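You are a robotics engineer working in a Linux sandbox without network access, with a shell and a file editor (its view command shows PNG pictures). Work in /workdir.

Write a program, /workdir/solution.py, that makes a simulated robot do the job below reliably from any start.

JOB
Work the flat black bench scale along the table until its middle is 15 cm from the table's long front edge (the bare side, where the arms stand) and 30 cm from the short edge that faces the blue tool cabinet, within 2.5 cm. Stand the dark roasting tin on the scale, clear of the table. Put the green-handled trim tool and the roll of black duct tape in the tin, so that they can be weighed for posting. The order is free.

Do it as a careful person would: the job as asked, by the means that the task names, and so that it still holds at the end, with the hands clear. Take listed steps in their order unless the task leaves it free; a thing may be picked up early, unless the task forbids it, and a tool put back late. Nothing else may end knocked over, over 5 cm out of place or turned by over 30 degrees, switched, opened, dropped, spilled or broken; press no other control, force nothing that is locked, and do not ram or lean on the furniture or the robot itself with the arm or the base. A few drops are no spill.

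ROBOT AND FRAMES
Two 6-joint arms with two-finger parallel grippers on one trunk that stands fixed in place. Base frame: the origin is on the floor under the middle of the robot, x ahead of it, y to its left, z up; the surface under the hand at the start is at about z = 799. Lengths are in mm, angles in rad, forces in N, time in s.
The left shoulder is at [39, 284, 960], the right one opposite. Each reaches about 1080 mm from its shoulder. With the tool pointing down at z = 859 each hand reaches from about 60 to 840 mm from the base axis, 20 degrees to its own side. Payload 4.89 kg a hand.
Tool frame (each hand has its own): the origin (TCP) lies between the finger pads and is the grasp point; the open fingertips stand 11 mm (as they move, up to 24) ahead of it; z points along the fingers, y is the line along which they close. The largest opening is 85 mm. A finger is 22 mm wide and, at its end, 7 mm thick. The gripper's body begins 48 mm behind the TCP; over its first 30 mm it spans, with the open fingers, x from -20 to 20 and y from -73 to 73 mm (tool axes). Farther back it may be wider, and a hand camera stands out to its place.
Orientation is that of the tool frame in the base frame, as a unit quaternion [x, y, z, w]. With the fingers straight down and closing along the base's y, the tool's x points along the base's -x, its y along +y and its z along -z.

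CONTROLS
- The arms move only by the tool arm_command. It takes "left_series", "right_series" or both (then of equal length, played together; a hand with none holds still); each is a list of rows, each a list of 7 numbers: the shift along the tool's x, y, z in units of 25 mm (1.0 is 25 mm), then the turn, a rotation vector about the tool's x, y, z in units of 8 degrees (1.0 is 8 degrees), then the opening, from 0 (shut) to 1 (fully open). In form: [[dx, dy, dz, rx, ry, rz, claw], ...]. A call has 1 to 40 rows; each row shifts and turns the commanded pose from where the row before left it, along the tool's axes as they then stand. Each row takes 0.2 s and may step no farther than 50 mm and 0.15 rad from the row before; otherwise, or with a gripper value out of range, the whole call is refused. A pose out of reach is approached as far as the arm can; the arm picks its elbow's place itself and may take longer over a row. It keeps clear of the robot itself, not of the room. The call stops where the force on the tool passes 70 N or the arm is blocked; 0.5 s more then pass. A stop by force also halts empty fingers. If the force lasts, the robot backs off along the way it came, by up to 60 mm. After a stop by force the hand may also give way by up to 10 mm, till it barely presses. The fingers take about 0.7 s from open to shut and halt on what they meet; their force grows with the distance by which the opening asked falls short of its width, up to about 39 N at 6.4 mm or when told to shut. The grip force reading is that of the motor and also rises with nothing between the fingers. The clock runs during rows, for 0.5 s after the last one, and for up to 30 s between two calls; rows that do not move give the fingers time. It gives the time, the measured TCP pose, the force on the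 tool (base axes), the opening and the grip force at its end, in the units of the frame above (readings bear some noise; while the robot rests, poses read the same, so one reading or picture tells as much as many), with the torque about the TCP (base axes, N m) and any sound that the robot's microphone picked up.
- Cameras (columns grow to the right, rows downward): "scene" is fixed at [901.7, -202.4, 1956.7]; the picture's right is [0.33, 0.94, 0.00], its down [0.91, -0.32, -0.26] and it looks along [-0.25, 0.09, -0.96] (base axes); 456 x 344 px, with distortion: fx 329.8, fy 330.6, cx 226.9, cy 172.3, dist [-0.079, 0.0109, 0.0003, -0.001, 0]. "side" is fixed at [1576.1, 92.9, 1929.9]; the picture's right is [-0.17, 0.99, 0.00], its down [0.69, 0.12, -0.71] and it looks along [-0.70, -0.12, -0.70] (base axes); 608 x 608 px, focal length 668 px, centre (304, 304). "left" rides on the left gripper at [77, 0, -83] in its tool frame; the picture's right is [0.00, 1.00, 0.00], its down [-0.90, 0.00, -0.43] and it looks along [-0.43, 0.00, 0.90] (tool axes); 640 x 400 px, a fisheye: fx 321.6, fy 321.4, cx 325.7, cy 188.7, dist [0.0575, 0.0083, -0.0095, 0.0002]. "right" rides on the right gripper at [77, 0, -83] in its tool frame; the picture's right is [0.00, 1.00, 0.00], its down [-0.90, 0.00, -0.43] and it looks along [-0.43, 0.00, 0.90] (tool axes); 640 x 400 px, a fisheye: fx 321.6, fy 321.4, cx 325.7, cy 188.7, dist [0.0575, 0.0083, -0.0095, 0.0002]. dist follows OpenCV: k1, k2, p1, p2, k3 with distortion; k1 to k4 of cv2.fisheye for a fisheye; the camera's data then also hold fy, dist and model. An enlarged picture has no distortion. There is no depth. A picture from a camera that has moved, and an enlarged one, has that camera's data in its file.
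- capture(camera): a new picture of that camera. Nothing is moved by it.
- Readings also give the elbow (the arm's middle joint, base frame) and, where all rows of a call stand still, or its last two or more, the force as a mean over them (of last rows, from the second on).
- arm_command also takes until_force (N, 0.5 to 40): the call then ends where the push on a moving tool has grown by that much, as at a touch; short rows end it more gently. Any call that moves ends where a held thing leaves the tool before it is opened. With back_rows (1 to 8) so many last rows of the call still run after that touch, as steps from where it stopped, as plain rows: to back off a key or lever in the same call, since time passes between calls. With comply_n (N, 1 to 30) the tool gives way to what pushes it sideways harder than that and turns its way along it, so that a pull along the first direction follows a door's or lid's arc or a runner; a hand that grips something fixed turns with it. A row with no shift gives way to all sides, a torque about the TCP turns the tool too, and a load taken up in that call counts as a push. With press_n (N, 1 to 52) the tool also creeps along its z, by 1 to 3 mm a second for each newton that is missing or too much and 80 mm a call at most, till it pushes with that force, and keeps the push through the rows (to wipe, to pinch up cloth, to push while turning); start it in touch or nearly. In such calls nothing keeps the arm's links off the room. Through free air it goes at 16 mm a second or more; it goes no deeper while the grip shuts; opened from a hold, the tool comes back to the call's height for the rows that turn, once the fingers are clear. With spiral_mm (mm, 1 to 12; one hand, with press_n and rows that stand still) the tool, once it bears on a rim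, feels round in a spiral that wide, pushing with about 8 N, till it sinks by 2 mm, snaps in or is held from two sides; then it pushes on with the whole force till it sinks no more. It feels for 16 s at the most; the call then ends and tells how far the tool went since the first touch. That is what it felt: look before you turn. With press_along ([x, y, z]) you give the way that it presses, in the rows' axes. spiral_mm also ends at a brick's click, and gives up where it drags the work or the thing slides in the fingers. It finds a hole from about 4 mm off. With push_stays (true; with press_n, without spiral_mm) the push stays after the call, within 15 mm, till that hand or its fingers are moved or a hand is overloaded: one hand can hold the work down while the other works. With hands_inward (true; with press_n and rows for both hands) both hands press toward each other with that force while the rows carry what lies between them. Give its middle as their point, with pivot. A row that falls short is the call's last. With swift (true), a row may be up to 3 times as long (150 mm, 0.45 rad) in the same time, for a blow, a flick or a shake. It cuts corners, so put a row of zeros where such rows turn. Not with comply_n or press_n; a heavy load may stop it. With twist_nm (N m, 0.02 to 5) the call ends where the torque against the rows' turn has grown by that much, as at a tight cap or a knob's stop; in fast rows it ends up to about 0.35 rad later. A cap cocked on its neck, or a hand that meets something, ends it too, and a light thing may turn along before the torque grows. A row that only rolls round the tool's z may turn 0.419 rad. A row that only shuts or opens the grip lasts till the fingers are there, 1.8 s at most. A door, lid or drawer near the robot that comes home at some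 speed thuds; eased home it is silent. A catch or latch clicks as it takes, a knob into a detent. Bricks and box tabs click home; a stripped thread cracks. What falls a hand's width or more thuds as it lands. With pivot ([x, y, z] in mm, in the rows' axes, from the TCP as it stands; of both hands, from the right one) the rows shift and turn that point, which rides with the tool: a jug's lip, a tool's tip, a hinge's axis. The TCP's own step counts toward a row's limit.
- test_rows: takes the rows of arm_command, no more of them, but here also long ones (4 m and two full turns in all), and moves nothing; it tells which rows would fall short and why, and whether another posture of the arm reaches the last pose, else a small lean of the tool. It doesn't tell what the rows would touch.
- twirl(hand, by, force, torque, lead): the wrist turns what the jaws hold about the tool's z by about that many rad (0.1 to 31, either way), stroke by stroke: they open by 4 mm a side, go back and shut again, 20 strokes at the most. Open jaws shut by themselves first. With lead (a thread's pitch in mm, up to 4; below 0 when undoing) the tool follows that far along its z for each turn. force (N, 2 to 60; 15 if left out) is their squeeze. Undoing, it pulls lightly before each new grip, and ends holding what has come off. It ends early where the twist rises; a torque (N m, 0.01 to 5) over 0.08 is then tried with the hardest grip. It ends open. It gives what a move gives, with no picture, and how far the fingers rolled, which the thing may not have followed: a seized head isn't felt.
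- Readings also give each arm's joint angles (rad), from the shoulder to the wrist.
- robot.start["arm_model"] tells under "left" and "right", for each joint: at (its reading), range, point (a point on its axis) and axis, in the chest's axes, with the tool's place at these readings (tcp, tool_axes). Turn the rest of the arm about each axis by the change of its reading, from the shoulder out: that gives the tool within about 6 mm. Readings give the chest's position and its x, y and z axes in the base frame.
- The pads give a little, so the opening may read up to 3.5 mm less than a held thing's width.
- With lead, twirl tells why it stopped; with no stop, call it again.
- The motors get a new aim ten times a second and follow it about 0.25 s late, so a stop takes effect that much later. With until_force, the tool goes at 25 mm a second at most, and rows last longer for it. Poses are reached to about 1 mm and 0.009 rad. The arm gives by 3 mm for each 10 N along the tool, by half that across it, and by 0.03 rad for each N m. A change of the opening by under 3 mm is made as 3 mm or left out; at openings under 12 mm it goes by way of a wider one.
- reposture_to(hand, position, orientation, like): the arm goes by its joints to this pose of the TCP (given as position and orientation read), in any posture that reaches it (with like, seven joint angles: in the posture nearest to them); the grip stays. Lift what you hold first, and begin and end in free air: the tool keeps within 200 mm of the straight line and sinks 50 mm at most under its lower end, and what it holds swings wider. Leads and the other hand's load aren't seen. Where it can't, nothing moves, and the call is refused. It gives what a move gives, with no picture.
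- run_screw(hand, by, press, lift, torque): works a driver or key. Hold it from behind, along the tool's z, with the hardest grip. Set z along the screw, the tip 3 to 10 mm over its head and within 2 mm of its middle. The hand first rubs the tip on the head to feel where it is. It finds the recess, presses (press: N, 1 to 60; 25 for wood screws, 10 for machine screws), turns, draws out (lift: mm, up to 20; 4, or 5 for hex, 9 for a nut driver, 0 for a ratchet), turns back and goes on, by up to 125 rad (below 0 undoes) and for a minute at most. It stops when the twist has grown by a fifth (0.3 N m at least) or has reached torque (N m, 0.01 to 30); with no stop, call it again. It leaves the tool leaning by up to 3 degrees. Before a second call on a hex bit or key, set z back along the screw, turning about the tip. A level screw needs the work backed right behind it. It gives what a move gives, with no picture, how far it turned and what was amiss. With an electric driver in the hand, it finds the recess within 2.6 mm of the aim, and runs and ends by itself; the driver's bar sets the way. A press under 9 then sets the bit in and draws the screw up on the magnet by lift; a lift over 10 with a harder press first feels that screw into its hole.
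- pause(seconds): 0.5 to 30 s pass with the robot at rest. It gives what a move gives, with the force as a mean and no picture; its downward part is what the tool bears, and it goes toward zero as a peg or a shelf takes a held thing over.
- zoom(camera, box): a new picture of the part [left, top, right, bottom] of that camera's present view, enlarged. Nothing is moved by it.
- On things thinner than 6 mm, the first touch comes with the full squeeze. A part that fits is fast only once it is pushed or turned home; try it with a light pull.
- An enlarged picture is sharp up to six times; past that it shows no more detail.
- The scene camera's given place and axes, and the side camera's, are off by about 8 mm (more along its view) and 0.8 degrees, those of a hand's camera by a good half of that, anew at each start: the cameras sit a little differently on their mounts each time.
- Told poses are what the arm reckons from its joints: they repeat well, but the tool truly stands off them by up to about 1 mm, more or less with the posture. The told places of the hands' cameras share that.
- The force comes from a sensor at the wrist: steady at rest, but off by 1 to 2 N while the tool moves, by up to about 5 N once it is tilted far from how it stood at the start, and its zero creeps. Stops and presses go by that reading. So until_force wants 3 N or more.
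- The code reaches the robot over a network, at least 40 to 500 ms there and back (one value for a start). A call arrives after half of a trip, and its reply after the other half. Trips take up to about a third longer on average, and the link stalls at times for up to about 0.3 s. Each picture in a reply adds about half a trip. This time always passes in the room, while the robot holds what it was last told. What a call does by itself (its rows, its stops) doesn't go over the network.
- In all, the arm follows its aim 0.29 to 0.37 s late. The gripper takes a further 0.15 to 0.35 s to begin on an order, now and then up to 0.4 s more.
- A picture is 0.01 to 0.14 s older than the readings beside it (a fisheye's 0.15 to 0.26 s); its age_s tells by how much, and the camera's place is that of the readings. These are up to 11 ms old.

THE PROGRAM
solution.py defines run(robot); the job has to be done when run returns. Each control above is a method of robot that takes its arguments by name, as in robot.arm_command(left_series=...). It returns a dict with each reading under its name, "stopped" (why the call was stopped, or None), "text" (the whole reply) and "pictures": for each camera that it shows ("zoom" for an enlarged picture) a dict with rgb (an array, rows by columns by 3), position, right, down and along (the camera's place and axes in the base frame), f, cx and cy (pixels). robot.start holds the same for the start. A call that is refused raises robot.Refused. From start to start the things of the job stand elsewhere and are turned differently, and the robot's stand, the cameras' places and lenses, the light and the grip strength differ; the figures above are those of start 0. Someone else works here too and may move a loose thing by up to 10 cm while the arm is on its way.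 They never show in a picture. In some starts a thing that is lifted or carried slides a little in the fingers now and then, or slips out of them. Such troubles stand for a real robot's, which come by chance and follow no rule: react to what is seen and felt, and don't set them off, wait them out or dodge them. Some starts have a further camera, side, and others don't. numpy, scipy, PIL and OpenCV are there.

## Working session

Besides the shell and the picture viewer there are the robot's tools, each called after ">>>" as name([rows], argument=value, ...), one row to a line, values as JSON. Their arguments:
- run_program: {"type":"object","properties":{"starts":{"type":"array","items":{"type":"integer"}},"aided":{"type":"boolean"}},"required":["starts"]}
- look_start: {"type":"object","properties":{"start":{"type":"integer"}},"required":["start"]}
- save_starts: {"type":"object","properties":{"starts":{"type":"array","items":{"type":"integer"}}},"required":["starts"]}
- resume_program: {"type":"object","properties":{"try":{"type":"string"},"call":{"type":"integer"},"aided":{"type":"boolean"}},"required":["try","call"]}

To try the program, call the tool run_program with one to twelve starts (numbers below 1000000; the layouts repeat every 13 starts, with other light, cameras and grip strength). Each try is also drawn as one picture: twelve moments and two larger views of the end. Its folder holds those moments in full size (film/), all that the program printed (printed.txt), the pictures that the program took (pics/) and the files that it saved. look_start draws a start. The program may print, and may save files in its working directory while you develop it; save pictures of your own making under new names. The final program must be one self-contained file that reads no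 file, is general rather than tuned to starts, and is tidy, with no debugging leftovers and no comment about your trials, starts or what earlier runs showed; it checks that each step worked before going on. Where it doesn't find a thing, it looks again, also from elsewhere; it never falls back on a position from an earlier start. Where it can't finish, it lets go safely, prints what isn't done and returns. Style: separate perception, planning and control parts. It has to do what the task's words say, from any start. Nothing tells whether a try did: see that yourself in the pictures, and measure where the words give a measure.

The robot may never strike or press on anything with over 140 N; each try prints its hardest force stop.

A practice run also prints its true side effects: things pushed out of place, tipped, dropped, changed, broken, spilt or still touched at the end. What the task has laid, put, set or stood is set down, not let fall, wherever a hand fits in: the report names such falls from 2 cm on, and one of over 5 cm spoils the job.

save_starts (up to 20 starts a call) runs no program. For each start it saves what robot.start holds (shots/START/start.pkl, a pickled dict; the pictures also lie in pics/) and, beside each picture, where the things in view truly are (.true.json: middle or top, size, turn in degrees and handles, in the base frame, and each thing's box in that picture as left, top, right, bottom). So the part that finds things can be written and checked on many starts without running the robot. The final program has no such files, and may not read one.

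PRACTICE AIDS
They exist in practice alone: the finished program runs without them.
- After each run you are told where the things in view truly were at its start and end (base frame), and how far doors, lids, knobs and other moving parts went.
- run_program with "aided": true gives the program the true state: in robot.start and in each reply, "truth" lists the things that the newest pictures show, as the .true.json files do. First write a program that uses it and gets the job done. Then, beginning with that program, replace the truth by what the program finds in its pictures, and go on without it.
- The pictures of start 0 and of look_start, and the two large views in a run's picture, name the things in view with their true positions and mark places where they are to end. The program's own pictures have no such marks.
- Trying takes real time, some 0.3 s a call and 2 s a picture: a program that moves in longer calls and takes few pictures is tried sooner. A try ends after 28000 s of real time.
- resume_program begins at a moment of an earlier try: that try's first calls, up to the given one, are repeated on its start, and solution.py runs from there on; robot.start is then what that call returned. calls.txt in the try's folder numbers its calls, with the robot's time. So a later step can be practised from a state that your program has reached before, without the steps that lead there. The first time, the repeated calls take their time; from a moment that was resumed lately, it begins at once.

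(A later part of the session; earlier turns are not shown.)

>>> run_program(starts=[0,1,3,4,5,6,7,8,10,11,12,15], aided=true)

```text
start 0: the program ran to its end; ended at 80 s after 54 calls; force stops 0; side effects: none; picture: runs/007_start0/film.png
truly, at the start (base frame, mm): bench scale middle [463.0, -154.0, 806.0], turned -65.0 degrees; bare table strip top [425.0, 200.0, 797.0], turned -90.0 degrees; roasting tin middle [362.0, 302.0, 822.0], turned -86.0 degrees; bench scale pan top [479.0, -146.0, 815.0], turned -65.0 degrees; trim clip tool middle [736.0, 248.0, 813.0], turned -90.0 degrees; duct tape roll middle [843.0, -449.0, 824.0], turned -90.0 degrees; bench scale tare button middle [408.0, -240.0, 816.0], slid to -0.0 (shut 0.0, open 2.0); near third captive bolt middle [700.0, -270.0, 842.0], slid to -0.0 (shut 0.0, open 10.0); near second captive bolt middle [684.0, -168.0, 842.0], slid to -0.0 (shut 0.0, open 10.0); rail bolt middle [735.0, -255.0, 853.0], turned -90.0 degrees; rail bolt middle [720.0, -148.0, 853.0], turned -90.0 degrees; port gasket middle [747.0, -193.0, 869.0], turned -90.0 degrees; port gasket middle [762.0, -295.0, 869.0], turned -90.0 degrees; near right captive bolt middle [742.0, -366.0, 849.0], slid to -0.0 (shut 0.0, open 10.0); oil-stained paper wad middle [752.0, -293.0, 832.0]; port gasket middle [731.0, -88.0, 869.0], turned -90.0 degrees
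truly, at the end (base frame, mm): bench scale middle [463.0, -154.0, 806.0], turned -65.0 degrees; bare table strip top [425.0, 200.0, 797.0], turned -90.0 degrees; roasting tin middle [362.0, 302.0, 822.0], turned -86.0 degrees; bench scale pan top [479.0, -146.0, 815.0], turned -65.0 degrees; trim clip tool middle [736.0, 248.0, 813.0], turned -90.0 degrees; duct tape roll middle [843.0, -449.0, 824.0], turned -90.0 degrees
truly, parts that move: bench scale tare button slides from 0 (shut) to 2 (open) mm: -0 at the start, -0 to -0 on the way, -0 at the end; near third captive bolt slides from 0 (shut) to 10 (open) mm: -0 at the start, -0 to -0 on the way, -0 at the end; near second captive bolt slides from 0 (shut) to 10 (open) mm: -0 at the start, -0 to -0 on the way, -0 at the end; near right captive bolt slides from 0 (shut) to 10 (open) mm: -0 at the start, -0 to -0 on the way, -0 at the end; far right captive bolt slides from 0 (shut) to 10 (open) mm: -0 at the start, -0 to -0 on the way, -0 at the end; near left captive bolt slides from 0 (shut) to 10 (open) mm: -0 at the start, -0 to -0 on the way, -0 at the end; swivel drive turns from -10 (shut) to 115 (open) degrees: 0 at the start, 0 to 0 on the way, 0 at the end; flashlight button slides from 0 (shut) to 2 (open) mm: -0 at the start, -0 to -0 on the way, -0 at the end
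.04, 0.01] w 85.0 ff 0.1 stop None t 8.2 []
move right [ 700 -330 1020] -> [699.7, -330.0, 1020.1] F [-0.4, 0.7, 0.3] T [-0.13, -0.09, 0.0] w 85.0 ff 0.0 stop None t 12.8 []
move right [ 720 -400 1020] -> [720.2, -400.1, 1019.7] F [0.3, -1.1, 0.0] T [0.15, 0.08, -0.01] w 85.0 ff 0.1 stop None t 19.5 []
move right [ 795. -449.  960.] -> [794.9, -448.1, 959.7] F [0.0, 0.3, 1.1] T [-0.06, 0.02, 0.0] w 85.0 ff 0.0 stop None t 23.9 []
move right [ 795. -449.  890.] -> [795.2, -449.5, 889.4] F [0.1, -0.4, 0.8] T [0.06, 0.02, 0.01] w 51.1 ff 0.0 stop None t 28.6 []
move right [ 795. -449.  960.] -> [795.0, -449.7, 960.2] F [0.0, 0.0, -0.1] T [-0.01, 0.01, 0.0] w 85.0 ff 0.1 stop None t 31.0 []
move right [ 463. -154. 1060.] -> [461.6, -154.4, 1060.2] F [0.1, -0.5, 0.2] T [0.07, 0.01, 0.0] w 85.0 ff 0.2 stop None t 34.2 []
move right [417. -56. 870.] -> [417.2, -55.6, 869.5] F [0.6, 0.6, 0.4] T [-0.08, 0.08, 0.01] w 85.0 ff 0.0 stop None t 37.4 []
move right [ 417.  -56. 1000.] -> [416.4, -56.5, 1000.2] F [-0.2, -0.4, 0.1] T [0.05, -0.03, 0.01] w 85.0 ff 0.1 stop None t 40.3 []
move right [ 400 -550 1150] -> [398.8, -549.6, 1150.8] F [-0.2, -0.1, 0.2] T [0.0, -0.02, 0.0] w 85.0 ff 0.2 stop None t 44.3 []
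move left [ 430  330 1150] -> [429.1, 330.5, 1149.7] F [0.7, 0.5, 0.2] T [-0.06, 0.11, 0.0] w 85.0 ff 0.0 stop None t 45.9 []
move left [ 700  250 1080] -> [700.9, 249.7, 1079.5] F [0.2, 1.1, -0.2] T [-0.16, 0.03, -0.01] w 85.0 ff 0.1 stop None t 49.7 []
move left [ 700  180 1020] -> [700.2, 180.2, 1020.5] F [-0.9, 0.3, 0.4] T [-0.04, -0.11, 0.04] w 85.0 ff 0.0 stop None t 54.4 []
move left [ 720  250 1020] -> [719.5, 249.6, 1019.4] F [1.8, -0.1, 0.0] T [0.02, 0.23, 0.07] w 85.0 ff 0.0 stop None t 61.1 []
move left [687. 217. 950.] -> [686.4, 217.4, 950.0] F [0.4, 0.3, -0.6] T [-0.04, 0.06, 0.01] w 85.0 ff 0.0 stop None t 64.5 []
move left [687. 217. 875.] -> [686.4, 216.7, 875.4] F [0.4, 0.1, 0.1] T [-0.01, 0.05, 0.01] w 55.3 ff 0.1 stop None t 67.0 []
move left [ 687.  217. 1000.] -> [686.6, 217.7, 999.7] F [0.1, 0.0, -0.7] T [0.01, 0.01, -0.02] w 85.0 ff 0.0 stop None t 69.9 []
move left [ 362.  302. 1090.] -> [363.0, 304.3, 1088.4] F [0.2, -0.3, -0.5] T [0.07, 0.03, 0.0] w 85.0 ff 0.0 stop None t 72.5 []
move left [252. 294. 901.] -> [254.8, 294.0, 905.1] F [0.4, -0.6, -0.9] T [0.09, -0.02, 0.04] w 51.1 ff 0.1 stop None t 77.2 []
move left [ 219.  292. 1026.] -> [217.8, 291.9, 1025.7] F [0.1, -1.3, -0.9] T [0.17, -0.05, 0.04] w 51.1 ff 0.1 stop None t 80.0 []

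start 1: the program ran to its end; ended at 96 s after 54 calls; force stops 0; side effects: none; picture: runs/007_start1/film.png
truly, at the start (base frame, mm): bench scale middle [487.0, -133.0, 806.0], turned -65.0 degrees; bare table strip top [475.0, 200.0, 797.0], turned -90.0 degrees; roasting tin middle [498.0, 254.0, 822.0], turned 110.0 degrees; bench scale pan top [503.0, -125.0, 815.0], turned -65.0 degrees; trim clip tool middle [786.0, 248.0, 813.0], turned -90.0 degrees; duct tape roll middle [857.0, -466.0, 824.0], turned 85.0 degrees; bench scale tare button middle [432.0, -219.0, 816.0], slid to -0.0 (shut 0.0, open 2.0); near right captive bolt middle [792.0, -366.0, 849.0], slid to -0.0 (shut 0.0, open 10.0); rail bolt middle [785.0, -255.0, 853.0], turned -90.0 degrees; port gasket middle [812.0, -295.0, 869.0], turned -90.0 degrees; dust cap middle [754.0, -428.0, 811.0], turned -90.0 degrees; port gasket middle [797.0, -193.0, 869.0], turned -90.0 degrees; oil-stained paper wad middle [802.0, -293.0, 832.0]; rail bolt middle [770.0, -148.0, 853.0], turned -90.0 degrees; port gasket middle [866.0, -247.0, 869.0], turned -90.0 degrees; flashlight middle [806.0, 302.0, 817.0], turned -58.0 degrees
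truly, at the end (base frame, mm): bench scale middle [487.0, -133.0, 806.0], turned -65.0 degrees; bare table strip top [475.0, 200.0, 797.0], turned -90.0 degrees; roasting tin middle [498.0, 254.0, 822.0], turned 110.0 degrees; bench scale pan top [503.0, -125.0, 815.0], turned -65.0 degrees; trim clip tool middle [786.0, 248.0, 813.0], turned -90.0 degrees; duct tape roll middle [857.0, -466.0, 824.0], turned 85.0 degrees
truly, parts that move: bench scale tare button slides from 0 (shut) to 2 (open) mm: -0 at the start, -0 to -0 on the way, -0 at the end; near right captive bolt slides from 0 (shut) to 10 (open) mm: -0 at the start, -0 to -0 on the way, -0 at the end; far right captive bolt slides from 0 (shut) to 10 (open) mm: -0 at the start, -0 to -0 on the way, -0 at the end; near third captive bolt slides from 0 (shut) to 10 (open) mm: -0 at the start, -0 to -0 on the way, -0 at the end; near second captive bolt slides from 0 (shut) to 10 (open) mm: -0 at the start, -0 to -0 on the way, -0 at the end; near left captive bolt slides from 0 (shut) to 10 (open) mm: -0 at the start, -0 to -0 on the way, -0 at the end; swivel drive turns from -10 (shut) to 115 (open) degrees: 0 at the start, 0 to 0 on the way, 0 at the end; pliers handle turns from 0 (shut) to 22 (open) degrees: -0 at the start, -0 to -0 on the way, -0 at the end
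 w 85.2 ff 0.0 stop None t 9.5 []
move right [ 700 -330 1020] -> [699.3, -330.0, 1020.6] F [0.1, -0.7, 0.0] T [0.15, -0.01, -0.02] w 85.2 ff 0.1 stop None t 14.9 []
move right [ 720 -400 1020] -> [720.4, -400.5, 1020.0] F [0.2, -0.1, -0.5] T [-0.02, 0.01, 0.04] w 85.2 ff 0.0 stop None t 22.4 []
move right [ 809. -466.  960.] -> [809.4, -465.5, 959.4] F [0.1, -0.5, -0.1] T [0.09, -0.01, -0.02] w 85.2 ff 0.1 stop None t 27.5 []
move right [ 809. -466.  890.] -> [809.6, -465.5, 890.9] F [0.3, -0.2, 0.2] T [0.04, 0.05, -0.01] w 51.2 ff 0.2 stop None t 33.0 []
move right [ 809. -466.  960.] -> [808.5, -466.2, 960.1] F [0.0, -0.4, -0.9] T [0.04, -0.01, -0.01] w 85.2 ff 0.1 stop None t 36.9 []
move right [ 487. -133. 1060.] -> [486.6, -132.1, 1057.5] F [0.3, -0.8, -0.2] T [0.12, 0.04, 0.01] w 85.2 ff 0.0 stop None t 40.3 []
move right [441. -35. 870.] -> [441.7, -34.7, 870.5] F [0.1, -0.8, 0.4] T [0.15, -0.01, 0.0] w 85.2 ff 0.0 stop None t 44.4 []
move right [ 441.  -35. 1000.] -> [441.3, -35.2, 1000.8] F [-0.4, -0.5, -0.5] T [0.07, -0.05, -0.01] w 85.2 ff 0.2 stop None t 48.1 []
move right [ 400 -550 1150] -> [402.8, -549.3, 1151.9] F [0.1, 0.0, -0.1] T [0.0, 0.0, 0.0] w 85.2 ff 0.0 stop None t 52.3 []
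move left [ 430  330 1150] -> [430.0, 330.2, 1150.2] F [0.1, 0.3, 0.1] T [-0.07, 0.05, 0.0] w 85.2 ff 0.0 stop None t 54.1 []
move left [ 700  250 1080] -> [697.9, 249.0, 1079.6] F [0.1, -0.2, 0.6] T [0.03, 0.02, 0.01] w 85.2 ff 0.1 stop None t 59.4 []
move left [ 700  180 1020] -> [700.7, 179.8, 1019.8] F [1.2, 2.2, 0.6] T [-0.26, 0.17, -0.04] w 85.2 ff 0.0 stop None t 65.7 []
move left [ 720  250 1020] -> [720.5, 249.8, 1019.5] F [-1.2, -1.4, 0.3] T [0.16, -0.17, -0.07] w 85.2 ff 0.0 stop None t 73.2 []
move left [737. 217. 950.] -> [735.9, 217.3, 950.4] F [0.1, 0.6, 0.5] T [-0.11, 0.04, 0.01] w 85.2 ff 0.1 stop None t 77.5 []
move left [737. 217. 875.] -> [737.0, 216.7, 874.1] F [-0.6, 0.7, 0.5] T [-0.09, -0.07, 0.01] w 55.2 ff 0.1 stop None t 80.8 []
move left [ 737.  217. 1000.] -> [737.0, 217.7, 1000.2] F [0.4, 0.6, 0.1] T [-0.09, 0.08, -0.02] w 85.2 ff 0.0 stop None t 84.4 []
move left [ 498.  254. 1090.] -> [498.6, 254.3, 1090.6] F [0.1, 0.4, 0.5] T [-0.05, 0.01, -0.01] w 85.2 ff 0.1 stop None t 86.8 []
move left [395. 216. 901.] -> [395.2, 216.6, 901.1] F [0.6, -0.6, 0.5] T [0.09, 0.1, 0.06] w 51.2 ff 0.0 stop None t 92.3 []
move left [ 363.  205. 1026.] -> [363.3, 204.8, 1025.9] F [0.3, -0.5, -0.3] T [0.11, 0.04, 0.02] w 51.2 ff 0.1 stop None t 96.0 []

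start 3: the program ran to its end; ended at 86 s after 54 calls; force stops 0; side effects: none; picture: runs/007_start3/film.png
truly, at the start (base frame, mm): bench scale middle [498.0, -188.0, 806.0], turned -65.0 degrees; bare table strip top [475.0, 150.0, 797.0], turned -90.0 degrees; roasting tin middle [438.0, 304.0, 822.0], turned 78.0 degrees; bench scale pan top [514.0, -180.0, 815.0], turned -65.0 degrees; trim clip tool middle [786.0, 198.0, 813.0], turned -90.0 degrees; duct tape roll middle [893.0, -499.0, 824.0], turned -90.0 degrees; near second captive bolt middle [733.0, -218.0, 842.0], slid to -0.0 (shut 0.0, open 10.0); rail bolt middle [770.0, -198.0, 853.0], turned -90.0 degrees; port gasket middle [797.0, -243.0, 869.0], turned -90.0 degrees; near third captive bolt middle [750.0, -320.0, 842.0], slid to -0.0 (shut 0.0, open 10.0); rail bolt middle [785.0, -305.0, 853.0], turned -90.0 degrees; near left captive bolt middle [742.0, -77.0, 847.0], slid to -0.0 (shut 0.0, open 10.0); bench scale tare button middle [443.0, -274.0, 816.0], slid to -0.0 (shut 0.0, open 2.0); port gasket middle [781.0, -138.0, 869.0], turned -90.0 degrees; flashlight middle [806.0, 252.0, 817.0], turned -58.0 degrees; port gasket middle [812.0, -345.0, 869.0], turned -90.0 degrees
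truly, at the end (base frame, mm): bench scale middle [498.0, -188.0, 806.0], turned -65.0 degrees; bare table strip top [475.0, 150.0, 797.0], turned -90.0 degrees; roasting tin middle [438.0, 304.0, 822.0], turned 78.0 degrees; bench scale pan top [514.0, -180.0, 815.0], turned -65.0 degrees; trim clip tool middle [786.0, 198.0, 813.0], turned -90.0 degrees; duct tape roll middle [893.0, -499.0, 824.0], turned -90.0 degrees; bench scale tare button middle [443.0, -274.0, 816.0], slid to -0.0 (shut 0.0, open 2.0)
truly, parts that move: near second captive bolt slides from 0 (shut) to 10 (open) mm: -0 at the start, -0 to -0 on the way, -0 at the end; near third captive bolt slides from 0 (shut) to 10 (open) mm: -0 at the start, -0 to -0 on the way, -0 at the end; near left captive bolt slides from 0 (shut) to 10 (open) mm: -0 at the start, -0 to -0 on the way, -0 at the end; bench scale tare button slides from 0 (shut) to 2 (open) mm: -0 at the start, -0 to -0 on the way, -0 at the end; near right captive bolt slides from 0 (shut) to 10 (open) mm: -0 at the start, -0 to -0 on the way, -0 at the end; far right captive bolt slides from 0 (shut) to 10 (open) mm: -0 at the start, -0 to -0 on the way, -0 at the end; swivel drive turns from -10 (shut) to 115 (open) degrees: 0 at the start, 0 to 0 on the way, 0 at the end; pliers handle turns from 0 (shut) to 22 (open) degrees: -0 at the start, -0 to -0 on the way, -0 at the end
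 0.0 stop None t 9.1 []
move right [ 700 -330 1020] -> [699.8, -330.7, 1019.8] F [0.8, -0.3, -1.2] T [0.08, 0.05, 0.01] w 85.1 ff 0.2 stop None t 14.0 []
move right [ 720 -400 1020] -> [720.0, -399.8, 1020.9] F [-1.3, 0.2, 0.7] T [0.01, -0.12, 0.08] w 85.1 ff 0.0 stop None t 20.8 []
move right [ 845. -499.  960.] -> [845.1, -498.6, 958.3] F [-0.2, 0.0, 0.3] T [0.02, -0.03, -0.01] w 85.1 ff 0.1 stop None t 25.3 []
move right [ 845. -499.  890.] -> [845.0, -499.0, 889.2] F [-0.2, 0.4, 0.3] T [-0.05, -0.04, 0.0] w 51.3 ff 0.1 stop None t 30.1 []
move right [ 845. -499.  960.] -> [845.3, -498.5, 960.0] F [0.1, -0.2, -0.2] T [0.04, 0.01, -0.02] w 85.1 ff 0.1 stop None t 33.3 []
move right [ 498. -188. 1060.] -> [497.4, -189.2, 1059.7] F [0.4, -0.4, -0.1] T [0.07, 0.06, -0.01] w 85.1 ff 0.1 stop None t 36.8 []
move right [452. -90. 870.] -> [452.3, -89.9, 870.0] F [-0.4, 0.1, 0.4] T [0.01, -0.06, 0.01] w 85.1 ff 0.1 stop None t 40.2 []
move right [ 452.  -90. 1000.] -> [452.5, -89.8, 1000.4] F [0.1, -0.1, -0.7] T [0.01, 0.01, -0.01] w 85.1 ff 0.1 stop None t 43.3 []
move right [ 400 -550 1150] -> [400.7, -550.4, 1149.5] F [-0.3, 0.2, -0.7] T [-0.03, -0.01, 0.0] w 85.1 ff 0.0 stop None t 47.2 []
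move left [ 430  330 1150] -> [430.6, 329.5, 1150.2] F [-0.2, 0.5, -0.2] T [-0.06, -0.03, 0.01] w 85.1 ff 0.1 stop None t 48.8 []
move left [ 700  250 1080] -> [700.9, 250.7, 1080.1] F [-0.2, 0.1, -0.4] T [-0.03, -0.03, -0.01] w 85.1 ff 0.1 stop None t 52.7 []
move left [ 700  180 1020] -> [700.9, 179.9, 1020.3] F [-0.5, 0.6, -0.1] T [-0.09, -0.07, 0.03] w 85.1 ff 0.0 stop None t 57.5 []
move left [ 720  250 1020] -> [719.8, 250.1, 1019.6] F [0.0, -0.6, 0.1] T [0.06, 0.01, 0.01] w 85.1 ff 0.0 stop None t 64.4 []
move left [737. 167. 950.] -> [737.2, 167.0, 949.9] F [-0.3, 0.1, 0.1] T [-0.02, -0.04, 0.01] w 85.1 ff 0.0 stop None t 68.0 []
move left [737. 167. 875.] -> [736.3, 167.0, 875.3] F [-0.1, 0.5, 0.3] T [-0.08, -0.01, 0.02] w 55.2 ff 0.1 stop None t 71.2 []
move left [ 737.  167. 1000.] -> [737.6, 167.6, 999.9] F [-0.4, -0.3, -0.1] T [0.05, -0.03, 0.01] w 85.1 ff 0.0 stop None t 74.3 []
move left [ 438.  304. 1090.] -> [437.7, 302.8, 1089.9] F [0.2, -0.5, 0.3] T [0.07, 0.03, 0.0] w 85.1 ff 0.0 stop None t 77.7 []
move left [330. 327. 901.] -> [330.7, 327.8, 901.3] F [0.1, -0.1, 0.3] T [0.02, 0.0, 0.01] w 51.3 ff 0.1 stop None t 82.5 []
move left [ 297.  334. 1026.] -> [297.1, 333.7, 1025.5] F [0.5, 0.5, -0.3] T [-0.05, 0.06, -0.01] w 51.3 ff 0.1 stop None t 85.5 []

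start 4: the program ran to its end; ended at 84 s after 54 calls; force stops 0; side effects: none; picture: runs/007_start4/film.png
truly, at the start (base frame, mm): bench scale middle [485.0, -106.0, 806.0], turned -65.0 degrees; bare table strip top [475.0, 250.0, 797.0], turned -90.0 degrees; roasting tin middle [502.0, 404.0, 822.0], turned 84.0 degrees; bench scale pan top [501.0, -98.0, 815.0], turned -65.0 degrees; trim clip tool middle [786.0, 298.0, 813.0], turned -90.0 degrees; duct tape roll middle [893.0, -399.0, 824.0], turned -90.0 degrees; bench scale tare button middle [430.0, -192.0, 816.0], slid to -0.0 (shut 0.0, open 2.0); rail bolt middle [770.0, -98.0, 853.0], turned -90.0 degrees; port gasket middle [797.0, -143.0, 869.0], turned -90.0 degrees; rail bolt middle [785.0, -205.0, 853.0], turned -90.0 degrees; port gasket middle [781.0, -38.0, 869.0], turned -90.0 degrees; port gasket middle [812.0, -245.0, 869.0], turned -90.0 degrees; oil-stained paper wad middle [802.0, -243.0, 832.0]; near right captive bolt middle [792.0, -316.0, 849.0], slid to -0.0 (shut 0.0, open 10.0); intake manifold middle [823.0, -128.0, 835.0], turned -90.0 degrees; port gasket middle [850.0, -93.0, 869.0], turned -90.0 degrees
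truly, at the end (base frame, mm): bench scale middle [485.0, -106.0, 806.0], turned -65.0 degrees; bare table strip top [475.0, 250.0, 797.0], turned -90.0 degrees; roasting tin middle [502.0, 404.0, 822.0], turned 84.0 degrees; bench scale pan top [501.0, -98.0, 815.0], turned -65.0 degrees; trim clip tool middle [786.0, 298.0, 813.0], turned -90.0 degrees; duct tape roll middle [893.0, -399.0, 824.0], turned -90.0 degrees
truly, parts that move: bench scale tare button slides from 0 (shut) to 2 (open) mm: -0 at the start, -0 to -0 on the way, -0 at the end; near right captive bolt slides from 0 (shut) to 10 (open) mm: -0 at the start, -0 to -0 on the way, -0 at the end; far right captive bolt slides from 0 (shut) to 10 (open) mm: -0 at the start, -0 to -0 on the way, -0 at the end; near third captive bolt slides from 0 (shut) to 10 (open) mm: -0 at the start, -0 to -0 on the way, -0 at the end; near second captive bolt slides from 0 (shut) to 10 (open) mm: -0 at the start, -0 to -0 on the way, -0 at the end; near left captive bolt slides from 0 (shut) to 10 (open) mm: -0 at the start, -0 to -0 on the way, -0 at the end; swivel drive turns from -10 (shut) to 115 (open) degrees: 0 at the start, 0 to 0 on the way, 0 at the end; pliers handle turns from 0 (shut) to 22 (open) degrees: -0 at the start, -0 to -0 on the way, -0 at the end
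 85.2 ff 0.0 stop None t 9.2 []
move right [ 700 -330 1020] -> [699.5, -330.2, 1019.4] F [1.2, 0.0, -0.9] T [0.06, 0.17, 0.05] w 85.2 ff 0.0 stop None t 14.2 []
move right [ 720 -400 1020] -> [720.0, -399.8, 1020.3] F [-1.0, 0.4, 1.0] T [-0.02, -0.15, 0.05] w 85.2 ff 0.0 stop None t 21.0 []
move right [ 845. -399.  960.] -> [845.2, -399.4, 960.3] F [-0.5, -0.3, -0.3] T [0.03, -0.06, -0.01] w 85.2 ff 0.1 stop None t 25.4 []
move right [ 845. -399.  890.] -> [845.0, -398.4, 890.3] F [-0.4, 0.0, 0.1] T [0.01, -0.06, 0.0] w 51.1 ff 0.0 stop None t 30.2 []
move right [ 845. -399.  960.] -> [845.1, -398.8, 960.0] F [-0.2, 0.1, -0.5] T [-0.02, -0.02, -0.01] w 85.2 ff 0.1 stop None t 33.5 []
move right [ 485. -106. 1060.] -> [486.8, -103.6, 1060.4] F [0.3, -0.5, -0.5] T [0.08, 0.04, -0.01] w 85.2 ff 0.0 stop None t 36.8 []
move right [439.  -8. 870.] -> [438.3, -8.6, 869.7] F [0.2, 0.0, -0.3] T [0.01, 0.03, 0.01] w 85.2 ff 0.0 stop None t 40.3 []
move right [ 439.   -8. 1000.] -> [439.0, -8.4, 999.5] F [-0.6, -0.1, -0.5] T [0.0, -0.07, -0.01] w 85.2 ff 0.0 stop None t 43.3 []
move right [ 400 -550 1150] -> [397.8, -550.0, 1150.7] F [0.1, 0.2, -0.2] T [-0.03, 0.03, -0.01] w 85.2 ff 0.1 stop None t 47.3 []
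move left [ 430  330 1150] -> [429.0, 329.8, 1150.5] F [0.3, 0.0, 0.5] T [-0.01, 0.06, 0.0] w 85.2 ff 0.0 stop None t 49.0 []
move left [ 700  250 1080] -> [699.4, 248.0, 1079.2] F [-0.3, -0.6, 0.2] T [0.07, -0.05, 0.0] w 85.2 ff 0.1 stop None t 52.8 []
move left [ 700  180 1020] -> [700.1, 180.3, 1020.4] F [0.7, 0.5, 0.7] T [-0.04, 0.11, -0.03] w 85.2 ff 0.1 stop None t 57.6 []
move left [ 720  250 1020] -> [720.9, 249.7, 1019.4] F [-0.2, -2.0, -0.4] T [0.29, -0.04, -0.01] w 85.2 ff 0.1 stop None t 64.4 []
move left [737. 267. 950.] -> [736.2, 267.1, 950.3] F [-0.2, -0.9, 0.2] T [0.11, -0.03, 0.01] w 85.2 ff 0.0 stop None t 68.0 []
move left [737. 267. 875.] -> [738.0, 267.6, 874.8] F [0.4, -0.2, 0.1] T [0.03, 0.06, 0.01] w 55.2 ff 0.0 stop None t 70.6 []
move left [ 737.  267. 1000.] -> [736.8, 267.6, 999.9] F [0.1, -0.4, 0.3] T [0.06, 0.03, -0.01] w 85.2 ff 0.0 stop None t 73.6 []
move left [ 502.  404. 1090.] -> [501.2, 403.9, 1090.4] F [-0.1, -0.3, 0.7] T [0.06, 0.0, -0.01] w 85.2 ff 0.0 stop None t 76.0 []
move left [392. 416. 901.] -> [392.8, 416.0, 901.1] F [1.4, -0.4, 1.1] T [0.06, 0.21, 0.02] w 51.1 ff 0.1 stop None t 80.9 []
move left [ 359.  419. 1026.] -> [359.0, 418.3, 1025.5] F [0.5, 0.1, 0.9] T [-0.01, 0.1, -0.01] w 51.1 ff 0.0 stop None t 83.9 []

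start 5: the program ran to its end; ended at 82 s after 54 calls; force stops 0; side effects: none; picture: runs/007_start5/film.png
truly, at the start (base frame, mm): bench scale middle [480.0, -138.0, 806.0], turned -65.0 degrees; bare table strip top [475.0, 200.0, 797.0], turned -90.0 degrees; roasting tin middle [474.0, 366.0, 822.0], turned -53.0 degrees; bench scale pan top [496.0, -130.0, 815.0], turned -65.0 degrees; trim clip tool middle [786.0, 248.0, 813.0], turned -90.0 degrees; duct tape roll middle [893.0, -449.0, 824.0], turned -90.0 degrees; bench scale tare button middle [425.0, -224.0, 816.0], slid to -0.0 (shut 0.0, open 2.0); flashlight middle [806.0, 302.0, 817.0], turned -58.0 degrees; near second captive bolt middle [734.0, -168.0, 842.0], slid to -0.0 (shut 0.0, open 10.0); near third captive bolt middle [750.0, -270.0, 842.0], slid to -0.0 (shut 0.0, open 10.0); rail bolt middle [770.0, -148.0, 853.0], turned -90.0 degrees; port gasket middle [797.0, -193.0, 869.0], turned -90.0 degrees; rail bolt middle [785.0, -255.0, 853.0], turned -90.0 degrees; port gasket middle [781.0, -88.0, 869.0], turned -90.0 degrees; 13 mm hex socket middle [857.0, 233.0, 813.0], turned 110.0 degrees; star-drive screw middle [842.0, 171.0, 806.0], turned -163.0 degrees
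truly, at the end (base frame, mm): bench scale middle [480.0, -138.0, 806.0], turned -65.0 degrees; bare table strip top [475.0, 200.0, 797.0], turned -90.0 degrees; roasting tin middle [474.0, 366.0, 822.0], turned -53.0 degrees; bench scale pan top [496.0, -130.0, 815.0], turned -65.0 degrees; trim clip tool middle [786.0, 248.0, 813.0], turned -90.0 degrees; duct tape roll middle [838.0, -492.0, 824.0], turned -90.0 degrees
truly, parts that move: bench scale tare button slides from 0 (shut) to 2 (open) mm: -0 at the start, -0 to -0 on the way, -0 at the end; near second captive bolt slides from 0 (shut) to 10 (open) mm: -0 at the start, -0 to -0 on the way, -0 at the end; near third captive bolt slides from 0 (shut) to 10 (open) mm: -0 at the start, -0 to -0 on the way, -0 at the end; near left captive bolt slides from 0 (shut) to 10 (open) mm: -0 at the start, -0 to -0 on the way, -0 at the end; far right captive bolt slides from 0 (shut) to 10 (open) mm: -0 at the start, -0 to -0 on the way, -0 at the end; near right captive bolt slides from 0 (shut) to 10 (open) mm: -0 at the start, -0 to -0 on the way, -0 at the end; swivel drive turns from -10 (shut) to 115 (open) degrees: 0 at the start, 0 to 0 on the way, 0 at the end; lockout tail cap turns from 0 (shut) to 90 (open) degrees: 0 at the start, 0 to 0 on the way, 0 at the end
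 w 85.3 ff 0.0 stop None t 8.6 []
move right [ 700 -330 1020] -> [700.0, -330.2, 1019.3] F [-0.7, 0.9, 0.3] T [-0.14, -0.11, -0.04] w 85.3 ff 0.1 stop None t 13.3 []
move right [ 720 -400 1020] -> [720.4, -399.8, 1019.9] F [0.5, -1.2, -0.3] T [0.14, 0.07, -0.01] w 85.3 ff 0.1 stop None t 20.0 []
move right [ 845. -449.  960.] -> [845.1, -449.0, 960.2] F [-0.2, -0.2, 0.2] T [0.0, -0.05, 0.0] w 85.3 ff 0.0 stop None t 24.4 []
move right [ 845. -449.  890.] -> [845.3, -449.0, 889.7] F [-0.2, -0.3, -0.1] T [0.04, -0.03, 0.01] w 51.1 ff 0.2 stop None t 29.1 []
move right [ 845. -449.  960.] -> [844.3, -449.6, 960.2] F [0.1, -0.2, -0.9] T [0.03, 0.01, -0.01] w 85.3 ff 0.1 stop None t 31.7 []
move right [ 480. -138. 1060.] -> [480.0, -138.1, 1062.4] F [0.0, -0.1, -0.3] T [0.01, 0.01, 0.0] w 85.3 ff 0.0 stop None t 35.1 []
move right [434. -40. 870.] -> [434.6, -41.3, 870.2] F [0.4, -0.4, 0.8] T [0.06, 0.05, 0.01] w 85.3 ff 0.0 stop None t 38.5 []
move right [ 434.  -40. 1000.] -> [434.0, -39.2, 1000.0] F [-0.3, -0.7, -0.3] T [0.09, -0.04, -0.01] w 85.3 ff 0.0 stop None t 41.5 []
move right [ 400 -550 1150] -> [399.8, -549.7, 1151.4] F [-0.2, -0.1, -0.5] T [0.01, -0.03, -0.01] w 85.3 ff 0.0 stop None t 45.5 []
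move left [ 430  330 1150] -> [430.3, 330.1, 1150.4] F [-0.1, 0.6, 0.6] T [-0.1, -0.03, 0.03] w 85.3 ff 0.0 stop None t 47.1 []
move left [ 700  250 1080] -> [700.5, 250.1, 1080.4] F [0.3, 0.7, 0.6] T [-0.13, 0.05, 0.01] w 85.3 ff 0.0 stop None t 50.9 []
move left [ 700  180 1020] -> [700.2, 180.0, 1020.2] F [0.2, 1.4, 1.9] T [-0.05, 0.01, 0.0] w 85.3 ff 0.1 stop None t 55.6 []
move left [ 720  250 1020] -> [719.8, 250.4, 1020.0] F [0.3, 0.1, -0.5] T [-0.03, 0.03, 0.05] w 85.3 ff 0.1 stop None t 62.3 []
move left [737. 217. 950.] -> [737.3, 216.7, 950.4] F [0.2, 0.5, 0.8] T [-0.08, 0.02, 0.02] w 85.3 ff 0.1 stop None t 65.9 []
move left [737. 217. 875.] -> [736.1, 217.1, 875.0] F [0.1, 0.6, 0.6] T [-0.09, 0.0, 0.03] w 55.1 ff 0.1 stop None t 69.1 []
move left [ 737.  217. 1000.] -> [737.0, 217.2, 999.7] F [0.2, 0.5, -0.2] T [-0.08, 0.02, -0.01] w 85.3 ff 0.1 stop None t 72.1 []
move left [ 474.  366. 1090.] -> [473.7, 366.5, 1089.7] F [0.5, 0.2, 0.4] T [-0.03, 0.08, 0.02] w 85.3 ff 0.1 stop None t 74.5 []
move left [386. 300. 901.] -> [386.1, 300.2, 900.2] F [0.9, 0.3, 0.3] T [-0.09, 0.14, 0.04] w 51.1 ff 0.1 stop None t 79.2 []
move left [ 359.  279. 1026.] -> [359.2, 279.0, 1026.1] F [0.7, 0.7, -0.2] T [-0.13, 0.11, 0.01] w 51.1 ff 0.0 stop None t 82.2 []

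start 6: the program ran to its end; ended at 86 s after 54 calls; force stops 0; side effects: none; picture: runs/007_start6/film.png
truly, at the start (base frame, mm): bench scale middle [500.0, -100.0, 806.0], turned -65.0 degrees; bare table strip top [475.0, 250.0, 797.0], turned -90.0 degrees; roasting tin middle [474.0, 522.0, 822.0], turned -109.0 degrees; bench scale pan top [516.0, -92.0, 815.0], turned -65.0 degrees; trim clip tool middle [786.0, 298.0, 813.0], turned -90.0 degrees; duct tape roll middle [819.0, -476.0, 824.0], turned 168.0 degrees; flashlight middle [806.0, 352.0, 817.0], turned -57.0 degrees; bench scale tare button middle [445.0, -186.0, 816.0], slid to -0.0 (shut 0.0, open 2.0); 13 mm hex socket middle [857.0, 283.0, 813.0], turned 110.0 degrees; star-drive screw middle [842.0, 221.0, 806.0], turned -163.0 degrees; hose pliers middle [822.0, 152.0, 805.0], turned -90.0 degrees; pliers handle middle [811.0, 134.0, 805.0], turned to -0.0 degrees (shut 0.0, open 22.0); star-drive screw middle [853.0, 238.0, 806.0], turned -152.0 degrees; rusty hex screw middle [849.0, 211.0, 806.0], turned -172.0 degrees; near left captive bolt middle [742.0, 23.0, 847.0], slid to -0.0 (shut 0.0, open 10.0); rusty hex screw middle [856.0, 202.0, 806.0], turned -171.0 degrees
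truly, at the end (base frame, mm): bench scale middle [500.0, -100.0, 806.0], turned -65.0 degrees; bare table strip top [475.0, 250.0, 797.0], turned -90.0 degrees; roasting tin middle [474.0, 522.0, 822.0], turned -109.0 degrees; bench scale pan top [516.0, -92.0, 815.0], turned -65.0 degrees; trim clip tool middle [786.0, 298.0, 813.0], turned -90.0 degrees; duct tape roll middle [862.0, -442.0, 824.0], turned 167.0 degrees
truly, parts that move: bench scale tare button slides from 0 (shut) to 2 (open) mm: -0 at the start, -0 to -0 on the way, -0 at the end; pliers handle turns from 0 (shut) to 22 (open) degrees: -0 at the start, -0 to -0 on the way, -0 at the end; near left captive bolt slides from 0 (shut) to 10 (open) mm: -0 at the start, -0 to -0 on the way, -0 at the end; near second captive bolt slides from 0 (shut) to 10 (open) mm: -0 at the start, -0 to -0 on the way, -0 at the end; near third captive bolt slides from 0 (shut) to 10 (open) mm: -0 at the start, -0 to -0 on the way, -0 at the end; near right captive bolt slides from 0 (shut) to 10 (open) mm: -0 at the start, -0 to -0 on the way, -0 at the end; far right captive bolt slides from 0 (shut) to 10 (open) mm: -0 at the start, -0 to -0 on the way, -0 at the end; swivel drive turns from -10 (shut) to 115 (open) degrees: 0 at the start, 0 to 0 on the way, 0 at the end
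1, -0.01] w 85.3 ff 0.0 stop None t 9.0 []
move right [ 700 -330 1020] -> [699.8, -329.5, 1020.6] F [0.0, 0.1, 0.7] T [-0.07, -0.01, -0.02] w 85.3 ff 0.0 stop None t 13.9 []
move right [ 720 -400 1020] -> [720.0, -401.0, 1019.8] F [0.6, -0.5, 0.7] T [0.12, 0.1, -0.04] w 85.3 ff 0.1 stop None t 20.8 []
move right [ 771. -476.  960.] -> [770.8, -475.8, 959.3] F [0.2, -0.5, 0.2] T [0.08, 0.05, 0.0] w 85.3 ff 0.0 stop None t 25.3 []
move right [ 771. -476.  890.] -> [770.8, -475.3, 890.6] F [-0.2, 0.4, 1.8] T [-0.04, -0.03, -0.02] w 51.3 ff 0.0 stop None t 30.2 []
move right [ 771. -476.  960.] -> [771.0, -475.5, 960.1] F [0.6, -0.2, 0.4] T [0.02, 0.09, -0.02] w 85.3 ff 0.1 stop None t 33.5 []
move right [ 500. -100. 1060.] -> [500.0, -99.9, 1060.0] F [0.2, -0.4, 0.9] T [0.06, 0.03, -0.04] w 85.3 ff 0.1 stop None t 37.0 []
move right [454.  -2. 870.] -> [454.2, -2.7, 869.6] F [0.8, -0.9, 0.5] T [0.12, 0.1, -0.01] w 85.3 ff 0.0 stop None t 40.6 []
move right [ 454.   -2. 1000.] -> [454.0, -2.7, 1000.6] F [0.1, -0.5, -0.2] T [0.08, 0.03, -0.04] w 85.3 ff 0.1 stop None t 43.7 []
move right [ 400 -550 1150] -> [402.3, -550.5, 1148.9] F [0.2, 0.2, 0.3] T [-0.04, 0.03, 0.0] w 85.3 ff 0.0 stop None t 47.7 []
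move left [ 430  330 1150] -> [430.0, 330.0, 1150.1] F [0.5, 0.3, 0.1] T [-0.06, 0.07, 0.01] w 85.3 ff 0.1 stop None t 49.4 []
move left [ 700  250 1080] -> [699.9, 250.2, 1079.8] F [-0.6, 0.0, -0.2] T [-0.01, -0.07, 0.01] w 85.3 ff 0.0 stop None t 53.3 []
move left [ 700  180 1020] -> [700.5, 180.2, 1019.9] F [0.9, 0.1, 0.3] T [-0.01, 0.15, -0.02] w 85.3 ff 0.1 stop None t 58.2 []
move left [ 720  250 1020] -> [719.6, 249.1, 1020.1] F [-0.8, 0.0, 0.5] T [-0.01, -0.12, -0.04] w 85.3 ff 0.1 stop None t 65.1 []
move left [737. 267. 950.] -> [737.3, 266.9, 949.8] F [0.1, -0.4, 0.8] T [0.04, 0.0, 0.02] w 85.3 ff 0.0 stop None t 68.8 []
move left [737. 267. 875.] -> [735.9, 267.2, 875.0] F [0.6, 0.4, 0.6] T [-0.08, 0.07, 0.03] w 55.1 ff 0.0 stop None t 71.5 []
move left [ 737.  267. 1000.] -> [736.4, 267.5, 1000.2] F [0.2, 0.1, 0.0] T [-0.01, 0.04, -0.02] w 85.3 ff 0.0 stop None t 74.6 []
move left [ 474.  522. 1090.] -> [473.6, 521.4, 1091.1] F [0.5, -0.5, 0.2] T [0.09, 0.07, -0.01] w 85.3 ff 0.1 stop None t 77.6 []
move left [370. 558. 901.] -> [369.1, 557.4, 900.3] F [0.9, -0.3, 0.8] T [0.07, 0.13, 0.03] w 51.3 ff 0.1 stop None t 82.5 []
move left [ 338.  569. 1026.] -> [337.9, 569.5, 1025.9] F [0.9, -0.4, 0.4] T [0.06, 0.12, 0.0] w 51.3 ff 0.0 stop None t 85.6 []

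start 7: the program ran to its end; ended at 80 s after 54 calls; force stops 0; side effects: none; picture: runs/007_start7/film.png
truly, at the start (base frame, mm): bench scale middle [487.0, -191.0, 806.0], turned -65.0 degrees; bare table strip top [475.0, 150.0, 797.0], turned -90.0 degrees; roasting tin middle [521.0, 346.0, 822.0], turned 91.0 degrees; bench scale pan top [503.0, -183.0, 815.0], turned -65.0 degrees; trim clip tool middle [786.0, 198.0, 813.0], turned -90.0 degrees; duct tape roll middle [817.0, -579.0, 824.0], turned -9.0 degrees; near third captive bolt middle [750.0, -320.0, 842.0], slid to -0.0 (shut 0.0, open 10.0); near second captive bolt middle [733.0, -218.0, 842.0], slid to -0.0 (shut 0.0, open 10.0); rail bolt middle [785.0, -305.0, 853.0], turned -90.0 degrees; port gasket middle [797.0, -243.0, 869.0], turned -90.0 degrees; port gasket middle [812.0, -345.0, 869.0], turned -90.0 degrees; rail bolt middle [770.0, -198.0, 853.0], turned -90.0 degrees; bench scale tare button middle [432.0, -277.0, 816.0], slid to -0.0 (shut 0.0, open 2.0); near right captive bolt middle [792.0, -416.0, 849.0], slid to -0.0 (shut 0.0, open 10.0); oil-stained paper wad middle [802.0, -343.0, 832.0]; port gasket middle [781.0, -138.0, 869.0], turned -90.0 degrees
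truly, at the end (base frame, mm): bench scale middle [487.0, -191.0, 806.0], turned -65.0 degrees; bare table strip top [475.0, 150.0, 797.0], turned -90.0 degrees; roasting tin middle [521.0, 346.0, 822.0], turned 91.0 degrees; bench scale pan top [503.0, -183.0, 815.0], turned -65.0 degrees; trim clip tool middle [786.0, 198.0, 813.0], turned -90.0 degrees; duct tape roll middle [817.0, -579.0, 824.0], turned -9.0 degrees; bench scale tare button middle [432.0, -277.0, 816.0], slid to -0.0 (shut 0.0, open 2.0)
truly, parts that move: near third captive bolt slides from 0 (shut) to 10 (open) mm: -0 at the start, -0 to -0 on the way, -0 at the end; near second captive bolt slides from 0 (shut) to 10 (open) mm: -0 at the start, -0 to -0 on the way, -0 at the end; bench scale tare button slides from 0 (shut) to 2 (open) mm: -0 at the start, -0 to -0 on the way, -0 at the end; near right captive bolt slides from 0 (shut) to 10 (open) mm: -0 at the start, -0 to -0 on the way, -0 at the end; far right captive bolt slides from 0 (shut) to 10 (open) mm: -0 at the start, -0 to -0 on the way, -0 at the end; near left captive bolt slides from 0 (shut) to 10 (open) mm: -0 at the start, -0 to -0 on the way, -0 at the end; swivel drive turns from -10 (shut) to 115 (open) degrees: 0 at the start, 0 to 0 on the way, 0 at the end; pliers handle turns from 0 (shut) to 22 (open) degrees: -0 at the start, -0 to -0 on the way, -0 at the end
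-0.04, -0.04, 0.0] w 85.0 ff 0.1 stop None t 8.8 []
move right [ 700 -330 1020] -> [699.2, -329.7, 1020.8] F [0.1, -1.3, 0.4] T [0.21, 0.02, 0.02] w 85.0 ff 0.1 stop None t 13.4 []
move right [ 720 -400 1020] -> [720.1, -399.9, 1019.8] F [0.4, 0.7, 0.1] T [-0.1, 0.06, -0.04] w 85.0 ff 0.0 stop None t 20.0 []
move right [ 769. -579.  960.] -> [769.3, -579.1, 960.5] F [-0.4, 0.1, 0.9] T [-0.01, -0.05, 0.0] w 85.0 ff 0.1 stop None t 24.2 []
move right [ 769. -579.  890.] -> [769.2, -579.5, 889.8] F [0.0, -0.3, 0.6] T [0.06, 0.0, 0.01] w 51.1 ff 0.1 stop None t 28.9 []
move right [ 769. -579.  960.] -> [768.6, -578.9, 959.7] F [-0.2, 0.3, 0.0] T [-0.04, -0.03, 0.0] w 85.0 ff 0.0 stop None t 31.4 []
move right [ 487. -191. 1060.] -> [483.6, -193.6, 1059.5] F [0.0, -0.5, 0.2] T [0.09, -0.01, 0.01] w 85.0 ff 0.1 stop None t 34.7 []
move right [441. -93. 870.] -> [441.5, -93.2, 869.8] F [0.1, 0.2, 0.5] T [-0.01, 0.02, 0.02] w 85.0 ff 0.1 stop None t 37.9 []
move right [ 441.  -93. 1000.] -> [440.6, -92.5, 1000.6] F [0.2, -0.4, 0.2] T [0.05, 0.03, -0.01] w 85.0 ff 0.1 stop None t 40.7 []
move right [ 400 -550 1150] -> [399.0, -550.4, 1149.9] F [-0.1, -0.3, 0.0] T [0.02, -0.01, 0.0] w 85.0 ff 0.0 stop None t 44.7 []
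move left [ 430  330 1150] -> [429.5, 329.9, 1150.0] F [0.0, 0.7, 0.3] T [-0.1, 0.01, 0.0] w 85.0 ff 0.1 stop None t 46.2 []
move left [ 700  250 1080] -> [700.3, 248.3, 1079.5] F [-0.4, 0.4, 0.0] T [-0.07, -0.05, 0.0] w 85.0 ff 0.2 stop None t 49.9 []
move left [ 700  180 1020] -> [699.2, 180.1, 1019.7] F [0.3, 0.2, 0.3] T [-0.01, 0.05, -0.01] w 85.0 ff 0.0 stop None t 54.5 []
move left [ 720  250 1020] -> [720.4, 249.8, 1019.9] F [-0.5, -0.4, 0.4] T [0.0, -0.08, -0.01] w 85.0 ff 0.1 stop None t 61.0 []
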